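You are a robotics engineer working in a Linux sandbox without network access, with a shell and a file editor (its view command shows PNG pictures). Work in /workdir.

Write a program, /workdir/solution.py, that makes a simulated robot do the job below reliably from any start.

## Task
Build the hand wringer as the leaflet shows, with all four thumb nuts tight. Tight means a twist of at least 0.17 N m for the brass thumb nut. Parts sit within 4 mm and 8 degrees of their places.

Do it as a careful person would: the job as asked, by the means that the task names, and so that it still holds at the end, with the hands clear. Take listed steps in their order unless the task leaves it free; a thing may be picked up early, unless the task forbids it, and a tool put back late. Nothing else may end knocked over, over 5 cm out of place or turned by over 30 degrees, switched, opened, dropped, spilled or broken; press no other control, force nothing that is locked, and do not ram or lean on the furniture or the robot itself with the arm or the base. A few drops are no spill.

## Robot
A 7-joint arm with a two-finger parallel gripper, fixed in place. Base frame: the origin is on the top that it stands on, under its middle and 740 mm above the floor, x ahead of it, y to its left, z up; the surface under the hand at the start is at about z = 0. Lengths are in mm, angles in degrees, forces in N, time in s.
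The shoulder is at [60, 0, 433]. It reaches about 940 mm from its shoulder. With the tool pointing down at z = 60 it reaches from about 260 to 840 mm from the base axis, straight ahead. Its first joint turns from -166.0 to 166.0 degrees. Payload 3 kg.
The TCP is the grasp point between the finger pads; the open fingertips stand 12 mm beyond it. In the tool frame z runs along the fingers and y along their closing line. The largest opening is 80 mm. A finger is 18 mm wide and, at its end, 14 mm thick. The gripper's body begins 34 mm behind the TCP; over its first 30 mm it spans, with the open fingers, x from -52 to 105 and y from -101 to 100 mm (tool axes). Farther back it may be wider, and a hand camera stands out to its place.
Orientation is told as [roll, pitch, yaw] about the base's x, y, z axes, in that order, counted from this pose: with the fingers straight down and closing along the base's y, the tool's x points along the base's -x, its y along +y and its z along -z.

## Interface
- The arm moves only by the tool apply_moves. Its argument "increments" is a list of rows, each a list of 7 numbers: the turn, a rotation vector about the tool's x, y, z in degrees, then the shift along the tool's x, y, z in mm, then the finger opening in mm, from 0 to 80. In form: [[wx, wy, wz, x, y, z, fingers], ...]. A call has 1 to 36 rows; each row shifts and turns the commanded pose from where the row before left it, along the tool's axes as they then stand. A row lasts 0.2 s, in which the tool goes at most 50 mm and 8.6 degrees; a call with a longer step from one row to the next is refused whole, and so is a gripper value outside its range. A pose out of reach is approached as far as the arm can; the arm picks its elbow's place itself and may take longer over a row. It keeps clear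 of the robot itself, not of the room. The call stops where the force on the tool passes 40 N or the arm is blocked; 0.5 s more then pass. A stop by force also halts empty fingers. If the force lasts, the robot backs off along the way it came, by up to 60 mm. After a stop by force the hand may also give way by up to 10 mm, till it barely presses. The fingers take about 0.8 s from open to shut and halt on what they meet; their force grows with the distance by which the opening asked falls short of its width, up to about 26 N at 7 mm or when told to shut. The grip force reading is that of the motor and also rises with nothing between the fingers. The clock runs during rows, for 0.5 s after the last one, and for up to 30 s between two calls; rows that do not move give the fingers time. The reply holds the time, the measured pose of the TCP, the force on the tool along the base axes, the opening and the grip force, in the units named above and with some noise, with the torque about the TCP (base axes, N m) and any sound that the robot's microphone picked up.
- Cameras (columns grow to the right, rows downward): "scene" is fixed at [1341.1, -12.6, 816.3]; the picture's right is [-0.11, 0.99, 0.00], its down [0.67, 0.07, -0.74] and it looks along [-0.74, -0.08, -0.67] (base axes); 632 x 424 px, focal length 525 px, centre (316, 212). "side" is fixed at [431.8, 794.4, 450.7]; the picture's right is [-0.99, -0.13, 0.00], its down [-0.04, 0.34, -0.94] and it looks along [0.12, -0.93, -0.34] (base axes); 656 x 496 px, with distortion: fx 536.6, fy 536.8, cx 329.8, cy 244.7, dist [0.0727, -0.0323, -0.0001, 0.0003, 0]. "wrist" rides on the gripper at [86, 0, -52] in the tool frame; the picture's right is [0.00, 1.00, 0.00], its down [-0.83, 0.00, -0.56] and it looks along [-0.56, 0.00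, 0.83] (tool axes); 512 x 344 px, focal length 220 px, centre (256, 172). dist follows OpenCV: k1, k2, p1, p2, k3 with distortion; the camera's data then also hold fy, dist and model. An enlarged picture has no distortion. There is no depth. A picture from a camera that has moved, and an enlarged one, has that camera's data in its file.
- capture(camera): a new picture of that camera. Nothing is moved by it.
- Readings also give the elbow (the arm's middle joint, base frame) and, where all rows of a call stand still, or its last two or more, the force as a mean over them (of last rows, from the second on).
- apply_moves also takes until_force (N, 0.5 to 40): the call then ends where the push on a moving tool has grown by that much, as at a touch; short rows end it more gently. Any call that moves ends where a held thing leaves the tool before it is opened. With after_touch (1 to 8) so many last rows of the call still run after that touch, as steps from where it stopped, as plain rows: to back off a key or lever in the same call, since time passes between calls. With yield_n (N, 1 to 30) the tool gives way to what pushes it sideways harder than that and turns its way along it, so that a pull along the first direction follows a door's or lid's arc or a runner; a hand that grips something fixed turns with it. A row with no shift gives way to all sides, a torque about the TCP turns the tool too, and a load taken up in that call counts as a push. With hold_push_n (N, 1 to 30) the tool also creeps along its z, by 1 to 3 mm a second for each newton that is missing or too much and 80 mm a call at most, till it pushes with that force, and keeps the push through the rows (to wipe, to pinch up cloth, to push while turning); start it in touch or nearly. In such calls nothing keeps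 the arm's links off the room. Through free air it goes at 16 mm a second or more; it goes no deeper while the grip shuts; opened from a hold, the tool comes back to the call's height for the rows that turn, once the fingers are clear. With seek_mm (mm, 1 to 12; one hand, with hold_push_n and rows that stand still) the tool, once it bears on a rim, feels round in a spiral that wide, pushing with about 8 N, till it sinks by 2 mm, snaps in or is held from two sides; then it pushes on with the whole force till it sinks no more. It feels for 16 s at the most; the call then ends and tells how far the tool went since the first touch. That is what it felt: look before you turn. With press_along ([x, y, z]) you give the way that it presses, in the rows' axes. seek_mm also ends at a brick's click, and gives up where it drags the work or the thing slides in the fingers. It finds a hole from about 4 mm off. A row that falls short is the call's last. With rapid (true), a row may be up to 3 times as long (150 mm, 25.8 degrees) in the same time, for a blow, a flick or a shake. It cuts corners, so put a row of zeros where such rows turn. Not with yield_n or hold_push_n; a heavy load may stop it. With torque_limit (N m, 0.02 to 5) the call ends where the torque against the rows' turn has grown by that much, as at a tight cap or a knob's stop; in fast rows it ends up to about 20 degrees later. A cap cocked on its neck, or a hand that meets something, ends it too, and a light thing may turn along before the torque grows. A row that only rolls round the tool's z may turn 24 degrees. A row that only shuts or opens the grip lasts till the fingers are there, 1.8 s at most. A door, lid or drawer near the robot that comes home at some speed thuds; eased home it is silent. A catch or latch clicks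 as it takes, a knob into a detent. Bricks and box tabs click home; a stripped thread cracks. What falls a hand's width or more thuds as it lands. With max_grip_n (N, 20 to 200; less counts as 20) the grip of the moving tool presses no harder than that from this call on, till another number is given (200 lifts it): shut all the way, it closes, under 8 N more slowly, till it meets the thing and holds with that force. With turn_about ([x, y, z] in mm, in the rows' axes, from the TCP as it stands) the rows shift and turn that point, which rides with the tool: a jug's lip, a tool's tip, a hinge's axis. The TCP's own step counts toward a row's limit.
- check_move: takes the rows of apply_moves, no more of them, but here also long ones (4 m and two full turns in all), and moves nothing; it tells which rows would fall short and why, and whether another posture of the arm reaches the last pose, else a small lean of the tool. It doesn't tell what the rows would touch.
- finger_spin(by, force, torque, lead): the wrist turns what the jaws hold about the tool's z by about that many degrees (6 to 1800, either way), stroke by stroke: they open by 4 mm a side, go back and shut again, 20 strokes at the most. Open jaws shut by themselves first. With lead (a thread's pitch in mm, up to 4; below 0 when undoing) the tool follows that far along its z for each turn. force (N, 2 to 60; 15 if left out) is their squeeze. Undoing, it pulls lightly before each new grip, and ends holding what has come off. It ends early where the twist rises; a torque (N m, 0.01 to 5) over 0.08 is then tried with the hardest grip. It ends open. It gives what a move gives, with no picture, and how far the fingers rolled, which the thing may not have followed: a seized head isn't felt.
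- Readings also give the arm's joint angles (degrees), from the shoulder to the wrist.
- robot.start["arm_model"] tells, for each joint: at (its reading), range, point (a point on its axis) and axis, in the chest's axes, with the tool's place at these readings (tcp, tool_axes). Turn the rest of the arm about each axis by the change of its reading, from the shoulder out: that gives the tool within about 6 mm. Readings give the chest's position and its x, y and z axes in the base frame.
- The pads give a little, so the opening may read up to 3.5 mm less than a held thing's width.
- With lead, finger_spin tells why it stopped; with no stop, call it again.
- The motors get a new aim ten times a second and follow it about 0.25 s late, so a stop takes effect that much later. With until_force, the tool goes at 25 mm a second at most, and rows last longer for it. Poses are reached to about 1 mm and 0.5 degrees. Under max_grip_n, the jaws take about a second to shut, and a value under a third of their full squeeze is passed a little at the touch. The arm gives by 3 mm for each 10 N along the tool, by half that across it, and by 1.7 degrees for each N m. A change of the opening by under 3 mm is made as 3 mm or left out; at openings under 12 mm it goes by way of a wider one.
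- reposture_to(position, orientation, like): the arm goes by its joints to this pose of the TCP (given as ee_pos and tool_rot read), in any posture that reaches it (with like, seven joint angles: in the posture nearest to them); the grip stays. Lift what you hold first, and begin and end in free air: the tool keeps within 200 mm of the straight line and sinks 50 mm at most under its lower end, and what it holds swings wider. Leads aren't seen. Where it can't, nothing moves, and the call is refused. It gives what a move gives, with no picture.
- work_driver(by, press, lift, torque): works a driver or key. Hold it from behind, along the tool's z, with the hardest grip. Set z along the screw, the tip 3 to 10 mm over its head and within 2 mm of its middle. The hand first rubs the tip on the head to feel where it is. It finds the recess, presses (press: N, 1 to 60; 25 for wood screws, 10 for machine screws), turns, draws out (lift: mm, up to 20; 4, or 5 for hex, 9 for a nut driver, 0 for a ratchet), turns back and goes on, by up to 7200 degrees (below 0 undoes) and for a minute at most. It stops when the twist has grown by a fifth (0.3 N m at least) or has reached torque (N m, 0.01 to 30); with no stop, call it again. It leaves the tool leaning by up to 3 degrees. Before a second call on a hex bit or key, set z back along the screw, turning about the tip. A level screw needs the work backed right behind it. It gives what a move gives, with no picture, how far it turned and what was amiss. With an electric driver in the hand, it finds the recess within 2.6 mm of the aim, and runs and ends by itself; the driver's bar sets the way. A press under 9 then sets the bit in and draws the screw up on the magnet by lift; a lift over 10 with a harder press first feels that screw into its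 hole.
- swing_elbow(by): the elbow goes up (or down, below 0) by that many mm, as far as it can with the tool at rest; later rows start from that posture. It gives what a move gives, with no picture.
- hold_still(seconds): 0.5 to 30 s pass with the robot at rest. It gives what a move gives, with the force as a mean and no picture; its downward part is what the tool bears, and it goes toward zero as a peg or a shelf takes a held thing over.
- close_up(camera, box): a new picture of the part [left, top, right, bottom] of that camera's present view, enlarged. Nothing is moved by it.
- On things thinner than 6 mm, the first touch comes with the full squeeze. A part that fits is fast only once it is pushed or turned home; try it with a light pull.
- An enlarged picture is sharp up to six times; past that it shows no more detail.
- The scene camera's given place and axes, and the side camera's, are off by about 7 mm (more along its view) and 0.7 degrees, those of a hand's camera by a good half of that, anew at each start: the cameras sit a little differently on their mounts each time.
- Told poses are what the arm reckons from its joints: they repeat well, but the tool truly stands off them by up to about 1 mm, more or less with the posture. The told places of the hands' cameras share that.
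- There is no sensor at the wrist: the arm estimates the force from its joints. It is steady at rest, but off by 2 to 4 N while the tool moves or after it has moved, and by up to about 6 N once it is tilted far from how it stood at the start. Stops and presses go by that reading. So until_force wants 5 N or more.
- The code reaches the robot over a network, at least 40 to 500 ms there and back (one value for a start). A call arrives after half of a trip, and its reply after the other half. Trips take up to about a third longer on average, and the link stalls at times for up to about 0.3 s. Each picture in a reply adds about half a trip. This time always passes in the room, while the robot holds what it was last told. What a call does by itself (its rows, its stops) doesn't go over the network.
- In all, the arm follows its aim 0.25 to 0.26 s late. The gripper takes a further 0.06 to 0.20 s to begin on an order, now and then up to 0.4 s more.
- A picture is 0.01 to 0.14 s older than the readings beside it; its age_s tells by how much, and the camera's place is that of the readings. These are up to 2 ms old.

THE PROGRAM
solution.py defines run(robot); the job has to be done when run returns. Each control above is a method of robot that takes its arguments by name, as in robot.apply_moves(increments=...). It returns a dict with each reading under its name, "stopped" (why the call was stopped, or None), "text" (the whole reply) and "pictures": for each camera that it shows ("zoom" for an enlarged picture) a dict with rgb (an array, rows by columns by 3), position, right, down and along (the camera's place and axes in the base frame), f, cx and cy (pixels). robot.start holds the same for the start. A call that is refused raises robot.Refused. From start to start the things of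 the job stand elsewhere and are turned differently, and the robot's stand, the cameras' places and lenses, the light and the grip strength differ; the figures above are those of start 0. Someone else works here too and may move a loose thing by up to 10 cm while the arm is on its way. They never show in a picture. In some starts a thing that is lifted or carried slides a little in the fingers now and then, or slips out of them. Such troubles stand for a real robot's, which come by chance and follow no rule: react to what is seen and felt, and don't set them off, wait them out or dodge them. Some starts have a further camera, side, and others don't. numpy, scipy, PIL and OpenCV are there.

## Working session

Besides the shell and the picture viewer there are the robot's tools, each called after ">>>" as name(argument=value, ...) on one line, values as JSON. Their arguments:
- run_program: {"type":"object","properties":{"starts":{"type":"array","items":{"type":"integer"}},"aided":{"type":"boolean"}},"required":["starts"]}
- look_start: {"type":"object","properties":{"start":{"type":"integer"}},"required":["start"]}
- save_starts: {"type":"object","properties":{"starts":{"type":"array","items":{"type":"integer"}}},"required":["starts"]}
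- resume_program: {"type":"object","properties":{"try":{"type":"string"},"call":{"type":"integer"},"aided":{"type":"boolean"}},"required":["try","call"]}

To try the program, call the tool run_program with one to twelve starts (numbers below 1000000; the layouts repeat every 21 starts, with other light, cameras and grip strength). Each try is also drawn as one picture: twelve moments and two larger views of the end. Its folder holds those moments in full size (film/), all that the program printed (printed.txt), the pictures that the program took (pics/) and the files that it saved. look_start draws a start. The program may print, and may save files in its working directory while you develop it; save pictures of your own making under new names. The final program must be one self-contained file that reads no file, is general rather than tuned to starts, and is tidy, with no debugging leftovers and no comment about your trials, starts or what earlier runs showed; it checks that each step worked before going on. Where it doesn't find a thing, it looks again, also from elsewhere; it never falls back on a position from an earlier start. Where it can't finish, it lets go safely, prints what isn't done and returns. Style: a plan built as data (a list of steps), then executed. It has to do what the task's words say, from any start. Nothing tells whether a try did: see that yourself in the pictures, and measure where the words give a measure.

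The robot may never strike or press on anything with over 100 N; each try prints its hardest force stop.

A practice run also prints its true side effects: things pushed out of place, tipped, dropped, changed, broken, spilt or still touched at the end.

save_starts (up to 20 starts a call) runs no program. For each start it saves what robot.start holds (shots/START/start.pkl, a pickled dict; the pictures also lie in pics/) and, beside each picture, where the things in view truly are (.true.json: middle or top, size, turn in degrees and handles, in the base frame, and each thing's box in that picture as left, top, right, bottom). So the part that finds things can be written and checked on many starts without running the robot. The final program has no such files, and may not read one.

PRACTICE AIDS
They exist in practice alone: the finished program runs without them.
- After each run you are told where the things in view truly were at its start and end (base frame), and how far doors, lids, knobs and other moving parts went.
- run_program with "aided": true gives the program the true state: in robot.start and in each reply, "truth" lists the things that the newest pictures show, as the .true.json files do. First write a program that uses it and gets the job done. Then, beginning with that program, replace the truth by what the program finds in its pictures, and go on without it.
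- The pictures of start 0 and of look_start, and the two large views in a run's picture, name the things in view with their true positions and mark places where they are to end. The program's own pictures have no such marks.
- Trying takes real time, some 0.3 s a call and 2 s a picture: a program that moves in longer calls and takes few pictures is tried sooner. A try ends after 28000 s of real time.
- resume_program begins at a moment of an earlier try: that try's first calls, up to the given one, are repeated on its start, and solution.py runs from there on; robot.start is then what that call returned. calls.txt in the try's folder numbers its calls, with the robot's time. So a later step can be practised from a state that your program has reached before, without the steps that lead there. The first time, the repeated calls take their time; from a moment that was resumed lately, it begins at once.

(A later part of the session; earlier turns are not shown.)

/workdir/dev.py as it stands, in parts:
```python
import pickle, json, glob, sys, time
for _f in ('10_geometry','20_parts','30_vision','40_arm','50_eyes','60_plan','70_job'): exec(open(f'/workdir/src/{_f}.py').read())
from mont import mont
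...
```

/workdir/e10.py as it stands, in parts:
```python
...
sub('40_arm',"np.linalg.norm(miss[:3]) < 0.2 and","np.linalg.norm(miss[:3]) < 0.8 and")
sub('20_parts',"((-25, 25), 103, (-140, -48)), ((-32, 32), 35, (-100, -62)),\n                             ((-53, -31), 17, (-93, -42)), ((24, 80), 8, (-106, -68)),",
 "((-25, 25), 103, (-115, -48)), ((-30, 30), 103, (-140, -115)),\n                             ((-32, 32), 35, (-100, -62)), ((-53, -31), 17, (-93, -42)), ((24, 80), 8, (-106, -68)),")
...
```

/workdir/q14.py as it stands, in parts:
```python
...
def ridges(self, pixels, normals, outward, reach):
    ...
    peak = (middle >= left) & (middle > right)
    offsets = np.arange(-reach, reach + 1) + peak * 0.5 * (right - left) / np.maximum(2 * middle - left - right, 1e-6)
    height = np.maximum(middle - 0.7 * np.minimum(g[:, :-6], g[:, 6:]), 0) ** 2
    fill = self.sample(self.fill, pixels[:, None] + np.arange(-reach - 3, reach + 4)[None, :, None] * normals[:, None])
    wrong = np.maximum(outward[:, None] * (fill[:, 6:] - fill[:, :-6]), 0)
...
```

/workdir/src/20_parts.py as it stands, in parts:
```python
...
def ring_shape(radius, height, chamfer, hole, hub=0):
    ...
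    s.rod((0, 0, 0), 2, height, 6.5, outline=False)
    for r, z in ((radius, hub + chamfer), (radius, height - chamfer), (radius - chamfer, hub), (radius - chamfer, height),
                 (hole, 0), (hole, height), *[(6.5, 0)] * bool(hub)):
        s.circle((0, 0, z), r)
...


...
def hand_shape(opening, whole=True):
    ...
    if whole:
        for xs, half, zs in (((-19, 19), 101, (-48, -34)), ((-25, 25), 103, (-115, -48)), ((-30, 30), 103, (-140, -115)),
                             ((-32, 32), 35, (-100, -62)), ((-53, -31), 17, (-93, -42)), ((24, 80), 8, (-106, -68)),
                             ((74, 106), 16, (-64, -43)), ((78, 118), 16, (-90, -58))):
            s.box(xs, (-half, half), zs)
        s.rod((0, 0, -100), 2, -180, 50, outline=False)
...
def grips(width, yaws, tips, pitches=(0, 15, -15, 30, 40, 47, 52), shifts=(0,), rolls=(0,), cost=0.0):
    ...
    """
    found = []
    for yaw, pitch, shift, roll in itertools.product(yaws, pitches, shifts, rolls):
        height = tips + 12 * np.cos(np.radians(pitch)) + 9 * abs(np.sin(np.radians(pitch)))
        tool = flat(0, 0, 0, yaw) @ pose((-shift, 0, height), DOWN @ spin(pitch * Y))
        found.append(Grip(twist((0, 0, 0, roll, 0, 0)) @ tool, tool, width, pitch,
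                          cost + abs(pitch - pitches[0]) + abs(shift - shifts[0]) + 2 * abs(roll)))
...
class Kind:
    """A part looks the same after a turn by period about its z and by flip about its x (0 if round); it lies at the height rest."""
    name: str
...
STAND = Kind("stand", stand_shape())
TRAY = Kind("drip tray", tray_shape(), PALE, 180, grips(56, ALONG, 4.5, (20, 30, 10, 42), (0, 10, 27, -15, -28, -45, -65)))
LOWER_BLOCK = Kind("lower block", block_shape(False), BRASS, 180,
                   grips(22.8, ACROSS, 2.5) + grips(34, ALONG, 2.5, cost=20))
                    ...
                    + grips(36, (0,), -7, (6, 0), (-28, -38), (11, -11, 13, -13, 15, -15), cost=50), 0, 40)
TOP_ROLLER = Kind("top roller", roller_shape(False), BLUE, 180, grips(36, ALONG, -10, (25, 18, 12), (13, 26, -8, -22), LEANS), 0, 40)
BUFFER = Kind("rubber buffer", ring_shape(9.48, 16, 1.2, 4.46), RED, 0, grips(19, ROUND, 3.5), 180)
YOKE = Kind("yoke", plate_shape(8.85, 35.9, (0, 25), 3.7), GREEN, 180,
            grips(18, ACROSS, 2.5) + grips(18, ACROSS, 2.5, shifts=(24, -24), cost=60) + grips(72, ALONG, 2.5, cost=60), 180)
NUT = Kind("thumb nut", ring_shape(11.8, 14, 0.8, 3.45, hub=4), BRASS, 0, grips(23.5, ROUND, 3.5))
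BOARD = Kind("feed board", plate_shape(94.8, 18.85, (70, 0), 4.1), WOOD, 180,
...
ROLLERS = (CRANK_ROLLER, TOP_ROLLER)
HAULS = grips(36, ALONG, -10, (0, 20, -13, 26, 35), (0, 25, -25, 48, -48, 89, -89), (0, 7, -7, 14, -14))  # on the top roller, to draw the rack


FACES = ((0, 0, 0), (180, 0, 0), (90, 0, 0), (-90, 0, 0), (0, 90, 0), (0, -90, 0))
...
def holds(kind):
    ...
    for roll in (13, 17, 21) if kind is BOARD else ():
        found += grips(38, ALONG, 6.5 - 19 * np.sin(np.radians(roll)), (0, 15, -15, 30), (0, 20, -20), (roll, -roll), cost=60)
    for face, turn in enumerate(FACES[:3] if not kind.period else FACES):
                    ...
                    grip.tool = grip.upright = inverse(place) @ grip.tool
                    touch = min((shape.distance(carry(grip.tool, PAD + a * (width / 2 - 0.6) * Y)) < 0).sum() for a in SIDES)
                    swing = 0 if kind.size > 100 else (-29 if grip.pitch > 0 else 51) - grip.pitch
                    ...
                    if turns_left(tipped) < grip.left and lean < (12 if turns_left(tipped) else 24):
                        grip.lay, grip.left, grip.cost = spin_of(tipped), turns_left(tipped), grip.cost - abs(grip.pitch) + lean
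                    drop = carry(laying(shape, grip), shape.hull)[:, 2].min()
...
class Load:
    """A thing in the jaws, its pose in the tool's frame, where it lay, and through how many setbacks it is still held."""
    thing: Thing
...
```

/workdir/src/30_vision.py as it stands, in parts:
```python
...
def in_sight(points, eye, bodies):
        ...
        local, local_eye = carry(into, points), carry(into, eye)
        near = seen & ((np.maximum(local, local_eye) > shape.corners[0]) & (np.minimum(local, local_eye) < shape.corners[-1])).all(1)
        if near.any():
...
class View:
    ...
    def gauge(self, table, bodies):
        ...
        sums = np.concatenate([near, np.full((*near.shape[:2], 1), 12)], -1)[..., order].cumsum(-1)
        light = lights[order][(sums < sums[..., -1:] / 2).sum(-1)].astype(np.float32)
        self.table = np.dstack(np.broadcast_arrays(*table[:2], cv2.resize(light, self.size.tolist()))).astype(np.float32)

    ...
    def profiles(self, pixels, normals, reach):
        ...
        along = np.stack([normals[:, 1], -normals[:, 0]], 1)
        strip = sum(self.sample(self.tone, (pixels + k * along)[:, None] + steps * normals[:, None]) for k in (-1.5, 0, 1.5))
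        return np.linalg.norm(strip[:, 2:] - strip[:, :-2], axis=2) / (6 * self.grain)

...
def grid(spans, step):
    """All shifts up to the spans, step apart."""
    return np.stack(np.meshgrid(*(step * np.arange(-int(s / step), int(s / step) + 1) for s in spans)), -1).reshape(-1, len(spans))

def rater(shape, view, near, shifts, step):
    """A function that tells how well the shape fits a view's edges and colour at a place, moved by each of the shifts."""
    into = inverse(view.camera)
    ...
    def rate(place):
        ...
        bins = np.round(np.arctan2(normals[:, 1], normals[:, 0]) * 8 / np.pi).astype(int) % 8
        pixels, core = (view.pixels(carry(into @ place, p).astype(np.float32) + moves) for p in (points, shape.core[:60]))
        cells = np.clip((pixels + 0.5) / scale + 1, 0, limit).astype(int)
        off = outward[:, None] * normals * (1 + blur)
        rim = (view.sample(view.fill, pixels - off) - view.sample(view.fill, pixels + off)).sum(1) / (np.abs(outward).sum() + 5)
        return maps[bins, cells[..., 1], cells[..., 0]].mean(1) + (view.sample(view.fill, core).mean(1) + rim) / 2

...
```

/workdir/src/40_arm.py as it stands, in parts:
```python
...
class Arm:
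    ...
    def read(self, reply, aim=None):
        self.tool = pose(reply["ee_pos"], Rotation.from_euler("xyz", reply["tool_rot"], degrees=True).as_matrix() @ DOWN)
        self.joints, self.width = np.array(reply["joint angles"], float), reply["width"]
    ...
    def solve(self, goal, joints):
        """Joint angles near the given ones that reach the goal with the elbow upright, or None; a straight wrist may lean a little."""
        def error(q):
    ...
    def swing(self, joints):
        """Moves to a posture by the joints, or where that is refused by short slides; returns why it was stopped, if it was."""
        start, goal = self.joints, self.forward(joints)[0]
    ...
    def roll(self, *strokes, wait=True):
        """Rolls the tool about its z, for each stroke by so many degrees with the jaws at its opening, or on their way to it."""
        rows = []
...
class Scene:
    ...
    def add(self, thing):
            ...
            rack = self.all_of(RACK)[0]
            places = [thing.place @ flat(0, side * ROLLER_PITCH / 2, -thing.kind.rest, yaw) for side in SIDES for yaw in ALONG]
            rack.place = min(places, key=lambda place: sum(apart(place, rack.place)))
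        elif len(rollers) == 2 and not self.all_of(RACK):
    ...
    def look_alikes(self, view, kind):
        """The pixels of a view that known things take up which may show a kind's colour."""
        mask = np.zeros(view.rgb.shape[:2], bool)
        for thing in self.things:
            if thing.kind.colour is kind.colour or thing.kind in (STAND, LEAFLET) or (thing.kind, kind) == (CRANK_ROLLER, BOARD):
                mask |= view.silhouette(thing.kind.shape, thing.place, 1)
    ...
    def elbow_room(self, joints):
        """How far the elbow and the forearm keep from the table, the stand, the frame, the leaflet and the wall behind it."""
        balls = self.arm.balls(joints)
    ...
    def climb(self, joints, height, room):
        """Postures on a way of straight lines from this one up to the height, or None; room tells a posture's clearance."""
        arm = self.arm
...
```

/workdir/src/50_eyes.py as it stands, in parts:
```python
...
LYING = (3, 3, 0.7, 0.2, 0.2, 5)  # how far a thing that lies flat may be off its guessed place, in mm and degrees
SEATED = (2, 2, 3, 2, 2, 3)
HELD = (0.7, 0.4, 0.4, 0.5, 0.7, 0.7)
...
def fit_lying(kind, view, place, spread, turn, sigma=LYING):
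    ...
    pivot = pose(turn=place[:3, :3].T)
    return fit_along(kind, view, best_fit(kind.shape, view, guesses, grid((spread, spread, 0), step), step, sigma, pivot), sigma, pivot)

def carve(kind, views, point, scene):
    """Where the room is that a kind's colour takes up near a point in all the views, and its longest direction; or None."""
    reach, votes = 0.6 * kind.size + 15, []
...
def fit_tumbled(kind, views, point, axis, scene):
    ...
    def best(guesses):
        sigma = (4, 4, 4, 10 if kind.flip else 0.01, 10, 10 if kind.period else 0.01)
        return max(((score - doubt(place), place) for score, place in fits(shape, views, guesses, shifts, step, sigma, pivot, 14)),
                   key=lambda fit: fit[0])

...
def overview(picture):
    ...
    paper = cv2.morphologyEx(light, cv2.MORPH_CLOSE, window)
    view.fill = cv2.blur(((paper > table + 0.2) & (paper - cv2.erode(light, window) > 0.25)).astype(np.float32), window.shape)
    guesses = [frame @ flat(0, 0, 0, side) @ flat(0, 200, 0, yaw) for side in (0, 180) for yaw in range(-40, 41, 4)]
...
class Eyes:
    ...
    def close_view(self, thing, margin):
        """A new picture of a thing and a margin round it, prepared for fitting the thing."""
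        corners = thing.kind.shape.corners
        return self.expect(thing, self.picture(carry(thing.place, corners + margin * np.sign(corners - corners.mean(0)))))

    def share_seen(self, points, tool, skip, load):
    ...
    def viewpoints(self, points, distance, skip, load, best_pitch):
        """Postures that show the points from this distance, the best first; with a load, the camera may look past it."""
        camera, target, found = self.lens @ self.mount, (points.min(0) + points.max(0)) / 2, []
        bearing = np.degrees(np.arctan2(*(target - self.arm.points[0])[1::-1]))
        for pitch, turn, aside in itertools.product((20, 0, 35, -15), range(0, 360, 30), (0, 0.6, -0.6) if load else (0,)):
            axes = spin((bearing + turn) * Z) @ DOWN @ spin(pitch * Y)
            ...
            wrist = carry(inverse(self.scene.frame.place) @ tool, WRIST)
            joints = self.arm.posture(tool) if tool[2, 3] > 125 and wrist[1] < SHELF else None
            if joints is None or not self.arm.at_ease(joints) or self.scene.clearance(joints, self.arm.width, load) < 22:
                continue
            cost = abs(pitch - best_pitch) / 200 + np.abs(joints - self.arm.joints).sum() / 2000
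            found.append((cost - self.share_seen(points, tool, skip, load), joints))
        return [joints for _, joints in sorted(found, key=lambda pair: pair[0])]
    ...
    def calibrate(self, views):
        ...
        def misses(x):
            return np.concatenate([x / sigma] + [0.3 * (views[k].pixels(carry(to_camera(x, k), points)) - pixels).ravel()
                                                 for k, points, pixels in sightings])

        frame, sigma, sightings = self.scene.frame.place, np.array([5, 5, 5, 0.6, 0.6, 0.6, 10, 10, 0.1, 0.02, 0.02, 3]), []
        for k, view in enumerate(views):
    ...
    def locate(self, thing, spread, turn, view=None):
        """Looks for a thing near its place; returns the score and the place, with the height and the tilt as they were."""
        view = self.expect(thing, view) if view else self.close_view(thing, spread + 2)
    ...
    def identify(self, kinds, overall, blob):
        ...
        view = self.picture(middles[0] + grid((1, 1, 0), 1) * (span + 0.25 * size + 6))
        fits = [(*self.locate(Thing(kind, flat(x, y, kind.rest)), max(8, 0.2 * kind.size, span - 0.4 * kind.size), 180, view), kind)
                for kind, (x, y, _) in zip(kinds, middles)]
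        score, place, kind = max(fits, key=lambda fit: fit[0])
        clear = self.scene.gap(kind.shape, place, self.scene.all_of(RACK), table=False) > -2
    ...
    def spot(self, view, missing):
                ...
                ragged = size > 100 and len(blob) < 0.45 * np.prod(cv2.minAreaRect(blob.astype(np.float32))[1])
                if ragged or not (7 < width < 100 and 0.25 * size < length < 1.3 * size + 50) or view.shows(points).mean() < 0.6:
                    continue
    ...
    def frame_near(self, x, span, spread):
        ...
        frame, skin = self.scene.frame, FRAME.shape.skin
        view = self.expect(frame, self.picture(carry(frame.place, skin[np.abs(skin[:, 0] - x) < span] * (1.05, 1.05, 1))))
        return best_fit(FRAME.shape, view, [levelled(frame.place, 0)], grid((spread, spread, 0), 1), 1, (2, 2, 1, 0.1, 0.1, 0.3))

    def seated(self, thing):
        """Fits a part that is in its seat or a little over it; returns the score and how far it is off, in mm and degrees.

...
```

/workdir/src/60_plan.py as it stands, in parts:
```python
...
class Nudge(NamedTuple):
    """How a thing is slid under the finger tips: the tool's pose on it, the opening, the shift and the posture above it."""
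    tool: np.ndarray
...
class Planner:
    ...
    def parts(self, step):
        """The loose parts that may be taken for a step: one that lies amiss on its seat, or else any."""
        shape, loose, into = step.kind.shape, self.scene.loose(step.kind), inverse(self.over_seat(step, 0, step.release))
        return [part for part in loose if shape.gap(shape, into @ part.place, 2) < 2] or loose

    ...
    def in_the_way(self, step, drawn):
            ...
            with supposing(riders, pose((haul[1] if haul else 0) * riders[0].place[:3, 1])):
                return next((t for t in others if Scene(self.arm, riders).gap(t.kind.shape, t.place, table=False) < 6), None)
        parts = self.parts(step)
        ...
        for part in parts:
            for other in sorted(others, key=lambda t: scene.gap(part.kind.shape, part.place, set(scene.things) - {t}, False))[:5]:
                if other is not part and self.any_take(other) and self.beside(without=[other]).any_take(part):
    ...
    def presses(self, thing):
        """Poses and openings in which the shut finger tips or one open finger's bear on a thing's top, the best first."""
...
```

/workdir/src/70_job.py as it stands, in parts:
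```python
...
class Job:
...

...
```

```bash
cd /workdir; cat > wrap1.py <<'E'
from ed import *
P='20_parts'
sub(P,'''    for r, z in ((radius, hub + chamfer), (radius, height - chamfer), (radius - chamfer, hub), (radius - chamfer, height),
                 (hole, 0),''','''    for r, z in ((radius, hub + chamfer), (radius, height - chamfer), (radius - chamfer, hub),
                 (radius - chamfer, height), (hole, 0),''')
sub(P,'''((-25, 25), 103, (-115, -48)), ((-30, 30), 103, (-140, -115)),
                             ((-32, 32), 35, (-100, -62)), ((-53, -31), 17, (-93, -42)), ((24, 80), 8, (-106, -68)),
''','''((-25, 25), 103, (-115, -48)),
                             ((-30, 30), 103, (-140, -115)), ((-32, 32), 35, (-100, -62)),
                             ((-53, -31), 17, (-93, -42)), ((24, 80), 8, (-106, -68)),
''')
sub(P,'''    """A part looks the same after a turn by period about its z and by flip about its x (0 if round); it lies at the height rest."""''','''    """A kind of part, which lies at the height rest.

    It looks the same after a turn by period about its z and by flip about its x (0 where it is round).
    """''')
sub(P,'''PALE, 180, grips(56, ALONG''','''PALE, 180,
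            grips(56, ALONG''')
sub(P,'''BLUE, 180, grips(36''','''BLUE, 180,
                  grips(36''')
sub(P,'''shifts=(24, -24), cost=60) + grips(72''','''shifts=(24, -24), cost=60)
            + grips(72''')
sub(P,'''HAULS = grips(36, ALONG, -10, (0, 20, -13, 26, 35), (0, 25, -25, 48, -48, 89, -89), (0, 7, -7, 14, -14))  # on the top roller, to draw the rack

''','''# Grips on the top roller, to draw the rack along.
HAULS = grips(36, ALONG, -10, (0, 20, -13, 26, 35), (0, 25, -25, 48, -48, 89, -89), (0, 7, -7, 14, -14))
''')
sub(P,'''        found += grips(38, ALONG, 6.5 - 19 * np.sin(np.radians(roll)), (0, 15''','''        tips = 6.5 - 19 * np.sin(np.radians(roll))
        found += grips(38, ALONG, tips, (0, 15''')
sub(P,'''                    touch = min((shape.distance(carry(grip.tool, PAD + a * (width / 2 - 0.6) * Y)) < 0).sum() for a in SIDES)''','''                    pads = (carry(grip.tool, PAD + a * (width / 2 - 0.6) * Y) for a in SIDES)
                    touch = min((shape.distance(pad) < 0).sum() for pad in pads)''')
sub(P,'''                        grip.lay, grip.left, grip.cost = spin_of(tipped), turns_left(tipped), grip.cost - abs(grip.pitch) + lean''','''                        grip.lay, grip.left = spin_of(tipped), turns_left(tipped)
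                        grip.cost += lean - abs(grip.pitch)''')
sub(P,'''A thing in the jaws, its pose in the tool's frame, where it lay, and through how many setbacks it is still held.''','''A thing in the jaws, its pose in the tool's frame, where it lay, and through how many setbacks it is kept.''')
V='30_vision'
sub(V,'''        near = seen & ((np.maximum(local, local_eye) > shape.corners[0]) & (np.minimum(local, local_eye) < shape.corners[-1])).all(1)''','''        low, high = np.minimum(local, local_eye), np.maximum(local, local_eye)
        near = seen & ((high > shape.corners[0]) & (low < shape.corners[-1])).all(1)''')
sub(V,'''        light = lights[order][(sums < sums[..., -1:] / 2).sum(-1)].astype(np.float32)
        self.table = np.dstack(np.broadcast_arrays(*table[:2], cv2.resize(light, self.size.tolist()))).astype(np.float32)''','''        light = cv2.resize(lights[order][(sums < sums[..., -1:] / 2).sum(-1)].astype(np.float32), self.size.tolist())
        self.table = np.dstack(np.broadcast_arrays(*table[:2], light)).astype(np.float32)''')
sub(V,'''steps * normals[:, None]) for k in (-1.5''','''steps * normals[:, None])
                    for k in (-1.5''')
sub(V,'''        offsets = np.arange(-reach, reach + 1) + peak * 0.5 * (right - left) / np.maximum(2 * middle - left - right, 1e-6)''','''        steps = np.arange(-reach - 3, reach + 4)
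        offsets = steps[3:-3] + peak * 0.5 * (right - left) / np.maximum(2 * middle - left - right, 1e-6)''')
sub(V,'''np.arange(-reach - 3, reach + 4)[None, :, None] * normals''','''steps[None, :, None] * normals''')
sub(V,'''    return np.stack(np.meshgrid(*(step * np.arange(-int(s / step), int(s / step) + 1) for s in spans)), -1).reshape(-1, len(spans))''','''    ranges = (step * np.arange(-int(span / step), int(span / step) + 1) for span in spans)
    return np.stack(np.meshgrid(*ranges), -1).reshape(-1, len(spans))''')
sub(V,'''A function that tells how well the shape fits a view's edges and colour at a place, moved by each of the shifts.''','''A function that tells how well the shape fits a view's edges and colour at a place, moved by each shift.''')
sub(V,'''.astype(np.float32) + moves) for p in''','''.astype(np.float32) + moves)
                        for p in''')
sub(V,'''        rim = (view.sample(view.fill, pixels - off) - view.sample(view.fill, pixels + off)).sum(1) / (np.abs(outward).sum() + 5)''','''        rim = (view.sample(view.fill, pixels - off) - view.sample(view.fill, pixels + off)).sum(1)
        rim = rim / (np.abs(outward).sum() + 5)''')
A='40_arm'
sub(A,'''        self.tool = pose(reply["ee_pos"], Rotation.from_euler("xyz", reply["tool_rot"], degrees=True).as_matrix() @ DOWN)''','''        turn = Rotation.from_euler("xyz", reply["tool_rot"], degrees=True).as_matrix()
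        self.tool = pose(reply["ee_pos"], turn @ DOWN)''')
sub(A,'''Joint angles near the given ones that reach the goal with the elbow upright, or None; a straight wrist may lean a little.''','''Joint angles near the given ones that reach the goal, or all but, with the elbow upright; or None.''')
sub(A,'''Moves to a posture by the joints, or where that is refused by short slides; returns why it was stopped, if it was.''','''Moves to a posture by the joints, or by short slides if that is refused; returns any reason for a stop.''')
sub(A,'''Rolls the tool about its z, for each stroke by so many degrees with the jaws at its opening, or on their way to it.''','''Rolls the tool about its z; a stroke is an angle and an opening, for which the roll may wait.''')
sub(A,'''-thing.kind.rest, yaw) for side in SIDES''','''-thing.kind.rest, yaw)
                      for side in SIDES''')
sub(A,'''        mask = np.zeros(view.rgb.shape[:2], bool)
        for thing in self.things:
            if thing.kind.colour is kind.colour or thing.kind in (STAND, LEAFLET) or (thing.kind, kind) == (CRANK_ROLLER, BOARD):''','''        mask, others = np.zeros(view.rgb.shape[:2], bool), [STAND, LEAFLET] + [CRANK_ROLLER] * (kind is BOARD)
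        for thing in self.things:
            if thing.kind.colour is kind.colour or thing.kind in others:''')
sub(A,'''the frame, the leaflet and the wall behind it."""''','''the frame, the leaflet and the wall."""''')
sub(A,'''Postures on a way of straight lines from this one up to the height, or None; room tells a posture's clearance.''','''Postures along straight lines from this one up to the height, or None; room tells a posture's clearance.''')
E='50_eyes'
sub(E,'''    return fit_along(kind, view, best_fit(kind.shape, view, guesses, grid((spread, spread, 0), step), step, sigma, pivot), sigma, pivot)''','''    fit = best_fit(kind.shape, view, guesses, grid((spread, spread, 0), step), step, sigma, pivot)
    return fit_along(kind, view, fit, sigma, pivot)''')
sub(E,'''Where the room is that a kind's colour takes up near a point in all the views, and its longest direction; or None.''','''The middle and the long axis of the room that a kind's colour takes up near a point in all views; or None.''')
sub(E,'''        return max(((score - doubt(place), place) for score, place in fits(shape, views, guesses, shifts, step, sigma, pivot, 14)),
                   key=lambda fit: fit[0])''','''        found = fits(shape, views, guesses, shifts, step, sigma, pivot, 14)
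        return max(((score - doubt(place), place) for score, place in found), key=lambda fit: fit[0])''')
sub(E,'''    view.fill = cv2.blur(((paper > table + 0.2) & (paper - cv2.erode(light, window) > 0.25)).astype(np.float32), window.shape)''','''    printed = (paper > table + 0.2) & (paper - cv2.erode(light, window) > 0.25)
    view.fill = cv2.blur(printed.astype(np.float32), window.shape)''')
sub(E,'''        corners = thing.kind.shape.corners
        return self.expect(thing, self.picture(carry(thing.place, corners + margin * np.sign(corners - corners.mean(0)))))''','''        corners = thing.kind.shape.corners
        corners = corners + margin * np.sign(corners - corners.mean(0))
        return self.expect(thing, self.picture(carry(thing.place, corners)))''')
sub(E,'''Postures that show the points from this distance, the best first; with a load, the camera may look past it.''','''Postures that show the points from this distance, the best first; the camera may look past a load.''')
sub(E,'''        for pitch, turn, aside in itertools.product((20, 0, 35, -15), range(0, 360, 30), (0, 0.6, -0.6) if load else (0,)):''','''        asides = (0, 0.6, -0.6) if load else (0,)
        for pitch, turn, aside in itertools.product((20, 0, 35, -15), range(0, 360, 30), asides):''')
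sub(E,'''            if joints is None or not self.arm.at_ease(joints) or self.scene.clearance(joints, self.arm.width, load) < 22:
                continue
            cost = abs(pitch - best_pitch) / 200 + np.abs(joints - self.arm.joints).sum() / 2000
            found.append(''','''            if joints is not None and arm.at_ease(joints) and self.scene.clearance(joints, arm.width, load) >= 22:
                cost = abs(pitch - best_pitch) / 200 + np.abs(joints - arm.joints).sum() / 2000
                found.append(''')
sub(E,'''        camera, target, found = self.lens @ self.mount, (points.min(0) + points.max(0)) / 2, []
        bearing = np.degrees(np.arctan2(*(target - self.arm.points[0])[1::-1]))''','''        arm, camera, target, found = self.arm, self.lens @ self.mount, (points.min(0) + points.max(0)) / 2, []
        bearing = np.degrees(np.arctan2(*(target - arm.points[0])[1::-1]))''')
sub(E,'''joints = self.arm.posture(tool) if tool[2, 3] > 125''','''joints = arm.posture(tool) if tool[2, 3] > 125''')
sub(E,'''            return np.concatenate([x / sigma] + [0.3 * (views[k].pixels(carry(to_camera(x, k), points)) - pixels).ravel()
                                                 for k, points, pixels in sightings])''','''            offs = [views[k].pixels(carry(to_camera(x, k), points)) - pixels for k, points, pixels in sightings]
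            return np.concatenate([x / sigma] + [0.3 * off.ravel() for off in offs])''')
sub(E,'''        frame, sigma, sightings = self.scene.frame.place, np.array([5, 5, 5, 0.6, 0.6, 0.6, 10, 10, 0.1, 0.02, 0.02, 3]), []''','''        frame, sightings = self.scene.frame.place, []
        sigma = np.array([5, 5, 5, 0.6, 0.6, 0.6, 10, 10, 0.1, 0.02, 0.02, 3])''')
sub(E,'''Looks for a thing near its place; returns the score and the place, with the height and the tilt as they were.''','''Looks for a thing near its place; returns the score and the place, its height and tilt as they were.''')
sub(E,'''        fits = [(*self.locate(Thing(kind, flat(x, y, kind.rest)), max(8, 0.2 * kind.size, span - 0.4 * kind.size), 180, view), kind)
                for kind, (x, y, _) in zip(kinds, middles)]
        score, place, kind = max(fits, key=lambda fit: fit[0])''','''        found = []
        for kind, (x, y, _) in zip(kinds, middles):
            spread = max(8, 0.2 * kind.size, span - 0.4 * kind.size)
            found.append((*self.locate(Thing(kind, flat(x, y, kind.rest)), spread, 180, view), kind))
        score, place, kind = max(found, key=lambda fit: fit[0])''')
sub(E,'''                if ragged or not (7 < width < 100 and 0.25 * size < length < 1.3 * size + 50) or view.shows(points).mean() < 0.6:''','''                sized = 7 < width < 100 and 0.25 * size < length < 1.3 * size + 50
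                if ragged or not sized or view.shows(points).mean() < 0.6:''')
sub(E,'''        view = self.expect(frame, self.picture(carry(frame.place, skin[np.abs(skin[:, 0] - x) < span] * (1.05, 1.05, 1))))
        return best_fit(FRAME.shape, view, [levelled(frame.place, 0)], grid((spread, spread, 0), 1), 1, (2, 2, 1, 0.1, 0.1, 0.3))''','''        piece = skin[np.abs(skin[:, 0] - x) < span] * (1.05, 1.05, 1)
        view = self.expect(frame, self.picture(carry(frame.place, piece)))
        return best_fit(FRAME.shape, view, [levelled(frame.place, 0)], grid((spread, spread, 0), 1), 1, STANDING)''')
sub(E,'''SEATED = (2, 2, 3, 2, 2, 3)''','''STANDING = (2, 2, 1, 0.1, 0.1, 0.3)
SEATED = (2, 2, 3, 2, 2, 3)''')
sub(E,'''Fits a part that is in its seat or a little over it; returns the score and how far it is off, in mm and degrees.''','''Fits a part in its seat or a little over it; returns the score and how far it is off, in mm and degrees.''')
L='60_plan'
sub(L,'''How a thing is slid under the finger tips: the tool's pose on it, the opening, the shift and the posture above it.''','''How a thing is slid under the finger tips: the tool's pose on it, the opening, the shift, the posture above.''')
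sub(L,'''        shape, loose, into = step.kind.shape, self.scene.loose(step.kind), inverse(self.over_seat(step, 0, step.release))
''','''        shape, loose = step.kind.shape, self.scene.loose(step.kind)
        into = inverse(self.over_seat(step, 0, step.release))
''')
sub(L,'''                return next((t for t in others if Scene(self.arm, riders).gap(t.kind.shape, t.place, table=False) < 6), None)''','''                rack = Scene(self.arm, riders)
                return next((t for t in others if rack.gap(t.kind.shape, t.place, table=False) < 6), None)''')
sub(L,'''            for other in sorted(others, key=lambda t: scene.gap(part.kind.shape, part.place, set(scene.things) - {t}, False))[:5]:''','''            gaps = {other: Scene(self.arm, [other]).gap(part.kind.shape, part.place, table=False) for other in others}
            for other in sorted(others, key=gaps.get)[:5]:''')
sub(L,'''Poses and openings in which the shut finger tips or one open finger's bear on a thing's top, the best first.''','''Poses and openings in which both finger tips or one bear on a thing's top, the best first.''')
sub(L,'''        for share, pitch, side, yaw in itertools.product((0, 0.4, -0.4, 0.8, -0.8), (0, 20, -20, 40), (0, *SIDES), ROUND):''','''        shares, pitches = (0, 0.4, -0.4, 0.8, -0.8), (0, 20, -20, 40)
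        for share, pitch, side, yaw in itertools.product(shares, pitches, (0, *SIDES), ROUND):''')
sub(L,'''The tool's poses that stand the far end of an upturned tray on the frame's base and lay the tray over; or None.''','''The tool's poses that stand an upturned tray's far end on the frame's base and lay it over; or None.''')
sub(L,'''board) for yaw in yaws for board in self.scene.loose(BOARD)]''','''board)
                          for yaw in yaws for board in self.scene.loose(BOARD)]''')
sub(L,'''                again = filter(None, (later.take(thing, other) for other in next_grips))
                if down and down.cost < grip.cost + 55 - room and any(other.cost < least + 48 - room for other in again):''','''                again = (up.cost for other in next_grips if (up := later.take(thing, other)))
                if down and down.cost < grip.cost + 55 - room and any(cost < least + 48 - room for cost in again):''')
J='70_job'
sub(J,'''            crossed = [t for t in scene.things if t.kind is not RACK and kind.shape.gap(t.kind.shape, inverse(place) @ t.place, 0) < -3]''','''            crossed = [t for t in scene.things
                       if t.kind is not RACK and kind.shape.gap(t.kind.shape, inverse(place) @ t.place, 0) < -3]''')
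sub(J,'''Looks again at the unchecked parts in a view that lie near the place of trouble or don't show their colour.''','''Looks again at the unchecked parts in a view that lie near the trouble or don't show their colour.''')
sub(J,'''            if np.linalg.norm(core - self.trouble, axis=1).min() < 60 or view.at(view.likeness(thing.kind.colour), core).mean() < 0.5:''','''            near = np.linalg.norm(core - self.trouble, axis=1).min() < 60
            if near or view.at(view.likeness(thing.kind.colour), core).mean() < 0.5:''')
sub(J,'''Looks over the bench, from the place of trouble outward, till all parts are known or it has been everywhere.''','''Looks over the bench, from the place of trouble outward, till all parts are known or all of it is seen.''')
sub(J,'''        points = points[in_sight(points, np.array([600, 0, 5000]), eyes.bodies()[1:]) if first else scene.distance(points) > 2]''','''        overhead = np.array([600, 0, 5000])
        points = points[in_sight(points, overhead, eyes.bodies()[1:]) if first else scene.distance(points) > 2]''')
sub(J,'''            if not (thing and self.lay_aside(thing)) and not any(self.nudge(part) for part in planner.parts(step) if not part.racked):
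                break''','''            if thing and self.lay_aside(thing):
                continue
            if not any(self.nudge(part) for part in planner.parts(step) if not part.racked):
                break''')
sub(J,'''            return self.planner.over_seat(step, put.turn, height) @ unrolled(step.kind, load.grip) @ inverse(load.in_hand)''','''            place = self.planner.over_seat(step, put.turn, height)
            return place @ unrolled(step.kind, load.grip) @ inverse(load.in_hand)''')
sub(J,'''            joints = arm.solve(tool_at(step.release), put.joints)
            if joints is None or self.planner.beside(without=[load.thing]).scene.clearance(joints, load.grip.width) < -0.5:''','''            joints = arm.solve(tool_at(step.release), put.joints)
            rest = self.planner.beside(without=[load.thing]).scene
            if joints is None or rest.clearance(joints, load.grip.width) < -0.5:''')
sub(J,'''            frame = self.scene.frame
            self.move(max(shifted(arm.tool, step.aside * frame.place[:3, 1]), arm.tool,
                          key=lambda tool: self.eyes.share_seen(carry(frame.place, FRAME.shape.skin[::5]), tool, [frame], load)))''','''            frame = self.scene.frame
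            aside, skin = shifted(arm.tool, step.aside * frame.place[:3, 1]), carry(frame.place, FRAME.shape.skin[::5])
            self.move(max(aside, arm.tool, key=lambda tool: self.eyes.share_seen(skin, tool, [frame], load)))''')
sub(J,'''        if step.kind in self.missing() and self.trouble is not None and np.linalg.norm((self.trouble - thing.place[:3, 3])[:2]) < 60:''','''        near = self.trouble is not None and np.linalg.norm((self.trouble - thing.place[:3, 3])[:2]) < 60
        if near and step.kind in self.missing():''')
sub(J,'''default=None, key=lambda put: put.cost + 0.1''','''default=None,
                  key=lambda put: put.cost + 0.1''')
E
cat ed.py; python3 wrap1.py; grep -nH '.\{121,\}' src/*.py; cat src/*.py > /tmp/s.py; python3 -m py_compile /tmp/s.py; tail -n 12 o1.txt o2.txt
```

```text
def sub(path, old, new):
    path='/workdir/src/'+path.removesuffix('.py')+'.py'; s=open(path).read(); assert s.count(old)==1, (path, s.count(old), old[:70]); open(path,'w').write(s.replace(old,new))
def span(path, first, until, new):
    path='/workdir/src/'+path.removesuffix('.py')+'.py'; s=open(path).read(); assert s.count(first)==1,(path,s.count(first),first); a=s.index(first); b=s.index(until,a+1) if until else len(s); open(path,'w').write(s[:a]+new+s[b:])
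==> o1.txt <==
0 [haul 80] [haul -50] <upper block f0 p30 l0 [  74 -110]>[  60 -120]> 21s
2 <drip tray f0 p42 l0 [ 384 -158]>[ -70 -198]> 22s
4 <drip tray f0 p42 l0 [ 440 -105]>[ -72 -218]> <lower block f0 p15 l0 [ 362 -130]>[ 315 -165]> 14s

==> o2.txt <==
1 <feed board f0 p0 l0 [ -73 -133]>[ -30 -135]> [haul 30] 22s
3 <thumb nut f0 p0 l0 [174   3]>[120 120]> <drip tray f0 p30 l0 [381 -91]>[ -71 -226]> <upper block f0 p15 l0 [173 -85]>[ 180 -105]> 15s
```

```bash
cd /workdir; for r in runs/069_* runs/067_*; do echo -n "$r "; grep -h "twist" $r/trace.txt | awk '{printf "%s/%.2f ", substr($3,1,1), $4; g=$NF} END{print "g",g}'; done
```

```text
runs/069_start136 T/-0.30 T/-0.14 T/-0.41 T/-0.24 g 24.3
runs/069_start137 F/0.17 T/-0.17 T/0.05 T/0.06 T/0.02 g 35.5
runs/069_start138 T/-0.18 T/-0.06 T/-0.20 T/-0.33 g 42.7
runs/069_start139 F/-0.07 F/-0.10 F/-0.02 F/-0.20 T/-0.17 T/-0.16 T/-0.09 T/-0.14 g 26.2
runs/069_start140 T/0.15 T/0.15 T/0.10 T/0.05 g 29.9
runs/069_start141 F/0.07 F/0.07 T/-0.14 T/-0.07 T/-0.02 T/-0.14 g 20.6
runs/069_start142 T/0.26 T/-0.01 T/-0.09 T/-0.07 g 37.9
runs/069_start143 T/-0.22 T/-0.19 T/-0.26 T/-0.42 g 43.7
runs/069_start144 T/0.01 T/-0.02 T/-0.20 T/-0.10 g 32.0
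runs/069_start145 T/-0.11 T/-0.02 T/-0.13 F/-0.14 T/-0.08 g 29.0
runs/069_start146 T/-0.14 T/-0.29 T/-0.39 T/-0.24 g 31.5
runs/069_start147 T/-0.20 T/-0.15 T/-0.25 T/-0.05 g 36.9
runs/067_start124 F/-0.01 T/0.11 T/0.07 T/-0.03 T/0.07 g 25.3
runs/067_start125 T/0.02 T/-0.23 T/0.08 T/0.10 g 30.2
runs/067_start126 T/-0.43 T/-0.30 F/-0.09 T/-0.17 T/-0.20 g 32.9
runs/067_start127 T/0.22 T/-0.14 T/0.08 T/-0.10 g 44.2
runs/067_start128 T/-0.15 T/-0.03 T/0.10 F/-0.02 F/-0.04 F/-0.17 F/-0.17 T/0.10 g 39.0
runs/067_start129 F/-0.23 F/-0.25 F/-0.04 F/-0.25 T/-0.45 T/-0.10 T/-0.36 F/0.06 F/0.01 T/-0.16 g 23.8
runs/067_start130 T/-0.10 T/0.02 F/0.25 T/-0.01 T/-0.13 g 34.5
runs/067_start131 T/-0.07 T/-0.08 T/0.10 F/0.01 F/0.14 T/-0.06 g 25.1
runs/067_start132 g 
runs/067_start133 T/0.16 T/-0.21 T/0.12 T/-0.20 g 43.3
runs/067_start134 T/-0.17 T/0.11 T/-0.07 T/-0.19 g 37.0
runs/067_start135 T/0.03 F/0.01 F/0.27 T/-0.06 T/-0.15 T/-0.11 g 37.5
```

```bash
cd /workdir; sleep 170; cat o1.txt o2.txt; pgrep -f t3.py; diff <(cat src_bak15/*.py) <(cat src/*.py) | grep -c '^>'
```

```text
0 [haul 80] [haul -50] <upper block f0 p30 l0 [  74 -110]>[  60 -120]> 21s
2 <drip tray f0 p42 l0 [ 384 -158]>[ -70 -198]> 22s
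4 <drip tray f0 p42 l0 [ 440 -105]>[ -72 -218]> <lower block f0 p15 l0 [ 362 -130]>[ 315 -165]> 14s
6 <yoke f0 p30 l0 [222   5]>[210 105]> <drip tray f0 p42 l0 [338  32]>[ -89 -197]> [haul 70] [haul -40] <upper block f0 p30 l0 [ 239 -183]>[ 180 -180]> <rubber buffer f0 p52 l0 [ 334 -113]>[ 180 -180]> 33s
8 <upper block f0 p0 l0 [186   0]>[225 -45]> [haul 30] 32s
10 <drip tray f0 p30 l0 [ 399 -212]>[ -37 -215]> 10s
12 [haul 30] 31s
14 [haul 30] 19s
16 [haul 60] [haul -50] 36s
18 <drip tray f0 p42 l0 [467 -48]>[ -33 -203]> [haul 25] [haul -30] <upper block f0 p15 l0 [273  20]>[270 -75]> 27s
20 <lower block f0 p30 l0 [ 216 -253]>[ 150 -240]> <upper block f0 p40 l0 [ 210 -176]>[ 165 -180]> <rubber buffer f0 p40 l0 [ 306 -166]>[ 165 -165]> 16s
cases 0 failed 0
1 <feed board f0 p0 l0 [ -73 -133]>[ -30 -135]> [haul 30] 22s
3 <thumb nut f0 p0 l0 [174   3]>[120 120]> <drip tray f0 p30 l0 [381 -91]>[ -71 -226]> <upper block f0 p15 l0 [173 -85]>[ 180 -105]> 15s
5 <feed board f0 p0 l0 [ -56 -165]>[   0 -150]> [haul 60] [haul -30] 42s
7 [haul 90] [haul -70] 30s
9 <upper block f0 p0 l0 [177 -48]>[180 -75]> [haul 95] [haul -65] 25s
11 [haul 15] 29s
13 [haul 45] [haul -15] 49s
15 <drip tray f0 p42 l0 [414  66]>[ -35 -184]> <feed board f0 p0 l0 [ -28 -122]>[ 180 -195]> <lower block f0 p30 l0 [  95 -120]>[ 120 -120]> [haul 45] [haul -15] 48s
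19687
19691
122
```

```bash
cd /workdir; export OMP_NUM_THREADS=1 OPENBLAS_NUM_THREADS=1; sleep 20; tail -n 3 o2.txt; pkill -f t3.py; (timeout 330 python3 t3.py drop "range(0,21,4)" 3 > o1.txt 2>&1 &) ; timeout 330 python3 t3.py drop "range(1,21,4)" 3 > o2.txt 2>&1; sleep 3; cut -c1-220 o1.txt o2.txt | tail -30
```

```text
17 <drip tray f0 p30 l0 [473 -58]>[   2 -222]> [haul 20] <upper block f0 p15 l0 [176 -63]>[180 -90]> 13s
19 <drip tray f0 p30 l0 [461   9]>[  43 -206]> [haul 30] 21s
cases 0 failed 0
0 11 1 [166  30] {nonudge 27s} THUMB NUT![166  30] notake 38s
# 0 39 1
# 4 78 1
8 11 1 [177  14] {nonudge 1s} THUMB NUT![177  14] notake 8s
# 8 117 2
12 12 0 [191   3] {nudge thumb nut [191   3]>[189 -17] 5s} 27s
12 12 2 [166  36] {nonudge 2s} THUMB NUT![166  36] notake 3s
1 11 1 [133 261] {nonudge 1s} THUMB NUT![133 261] notake 11s
# 1 39 1
5 11 1 [158  35] {nonudge 12s} THUMB NUT![158  35] notake 19s
# 5 78 2
9 5 0 [162 -27] {nonudge 4s} UPPER BLOCK![162 -27] notake 7s
# 9 117 3
13 5 1 [399 103] {nudge upper block [399 103]>[385  87] 8s} <upper block f2 p-15 l1 [385  87]>[293  82]> <upper block f2 p51 l0 [293  82]>[285  58]> 11s
# 13 156 3
```

```bash
cd /workdir; pkill -f t3.py; cp -r src src_bak16; cat src/*.py > solution.py; python3 -m py_compile solution.py; grep -n "open(\|pickle\|truth\|debug" solution.py; wc -l solution.py
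```

```text
2435 solution.py
```

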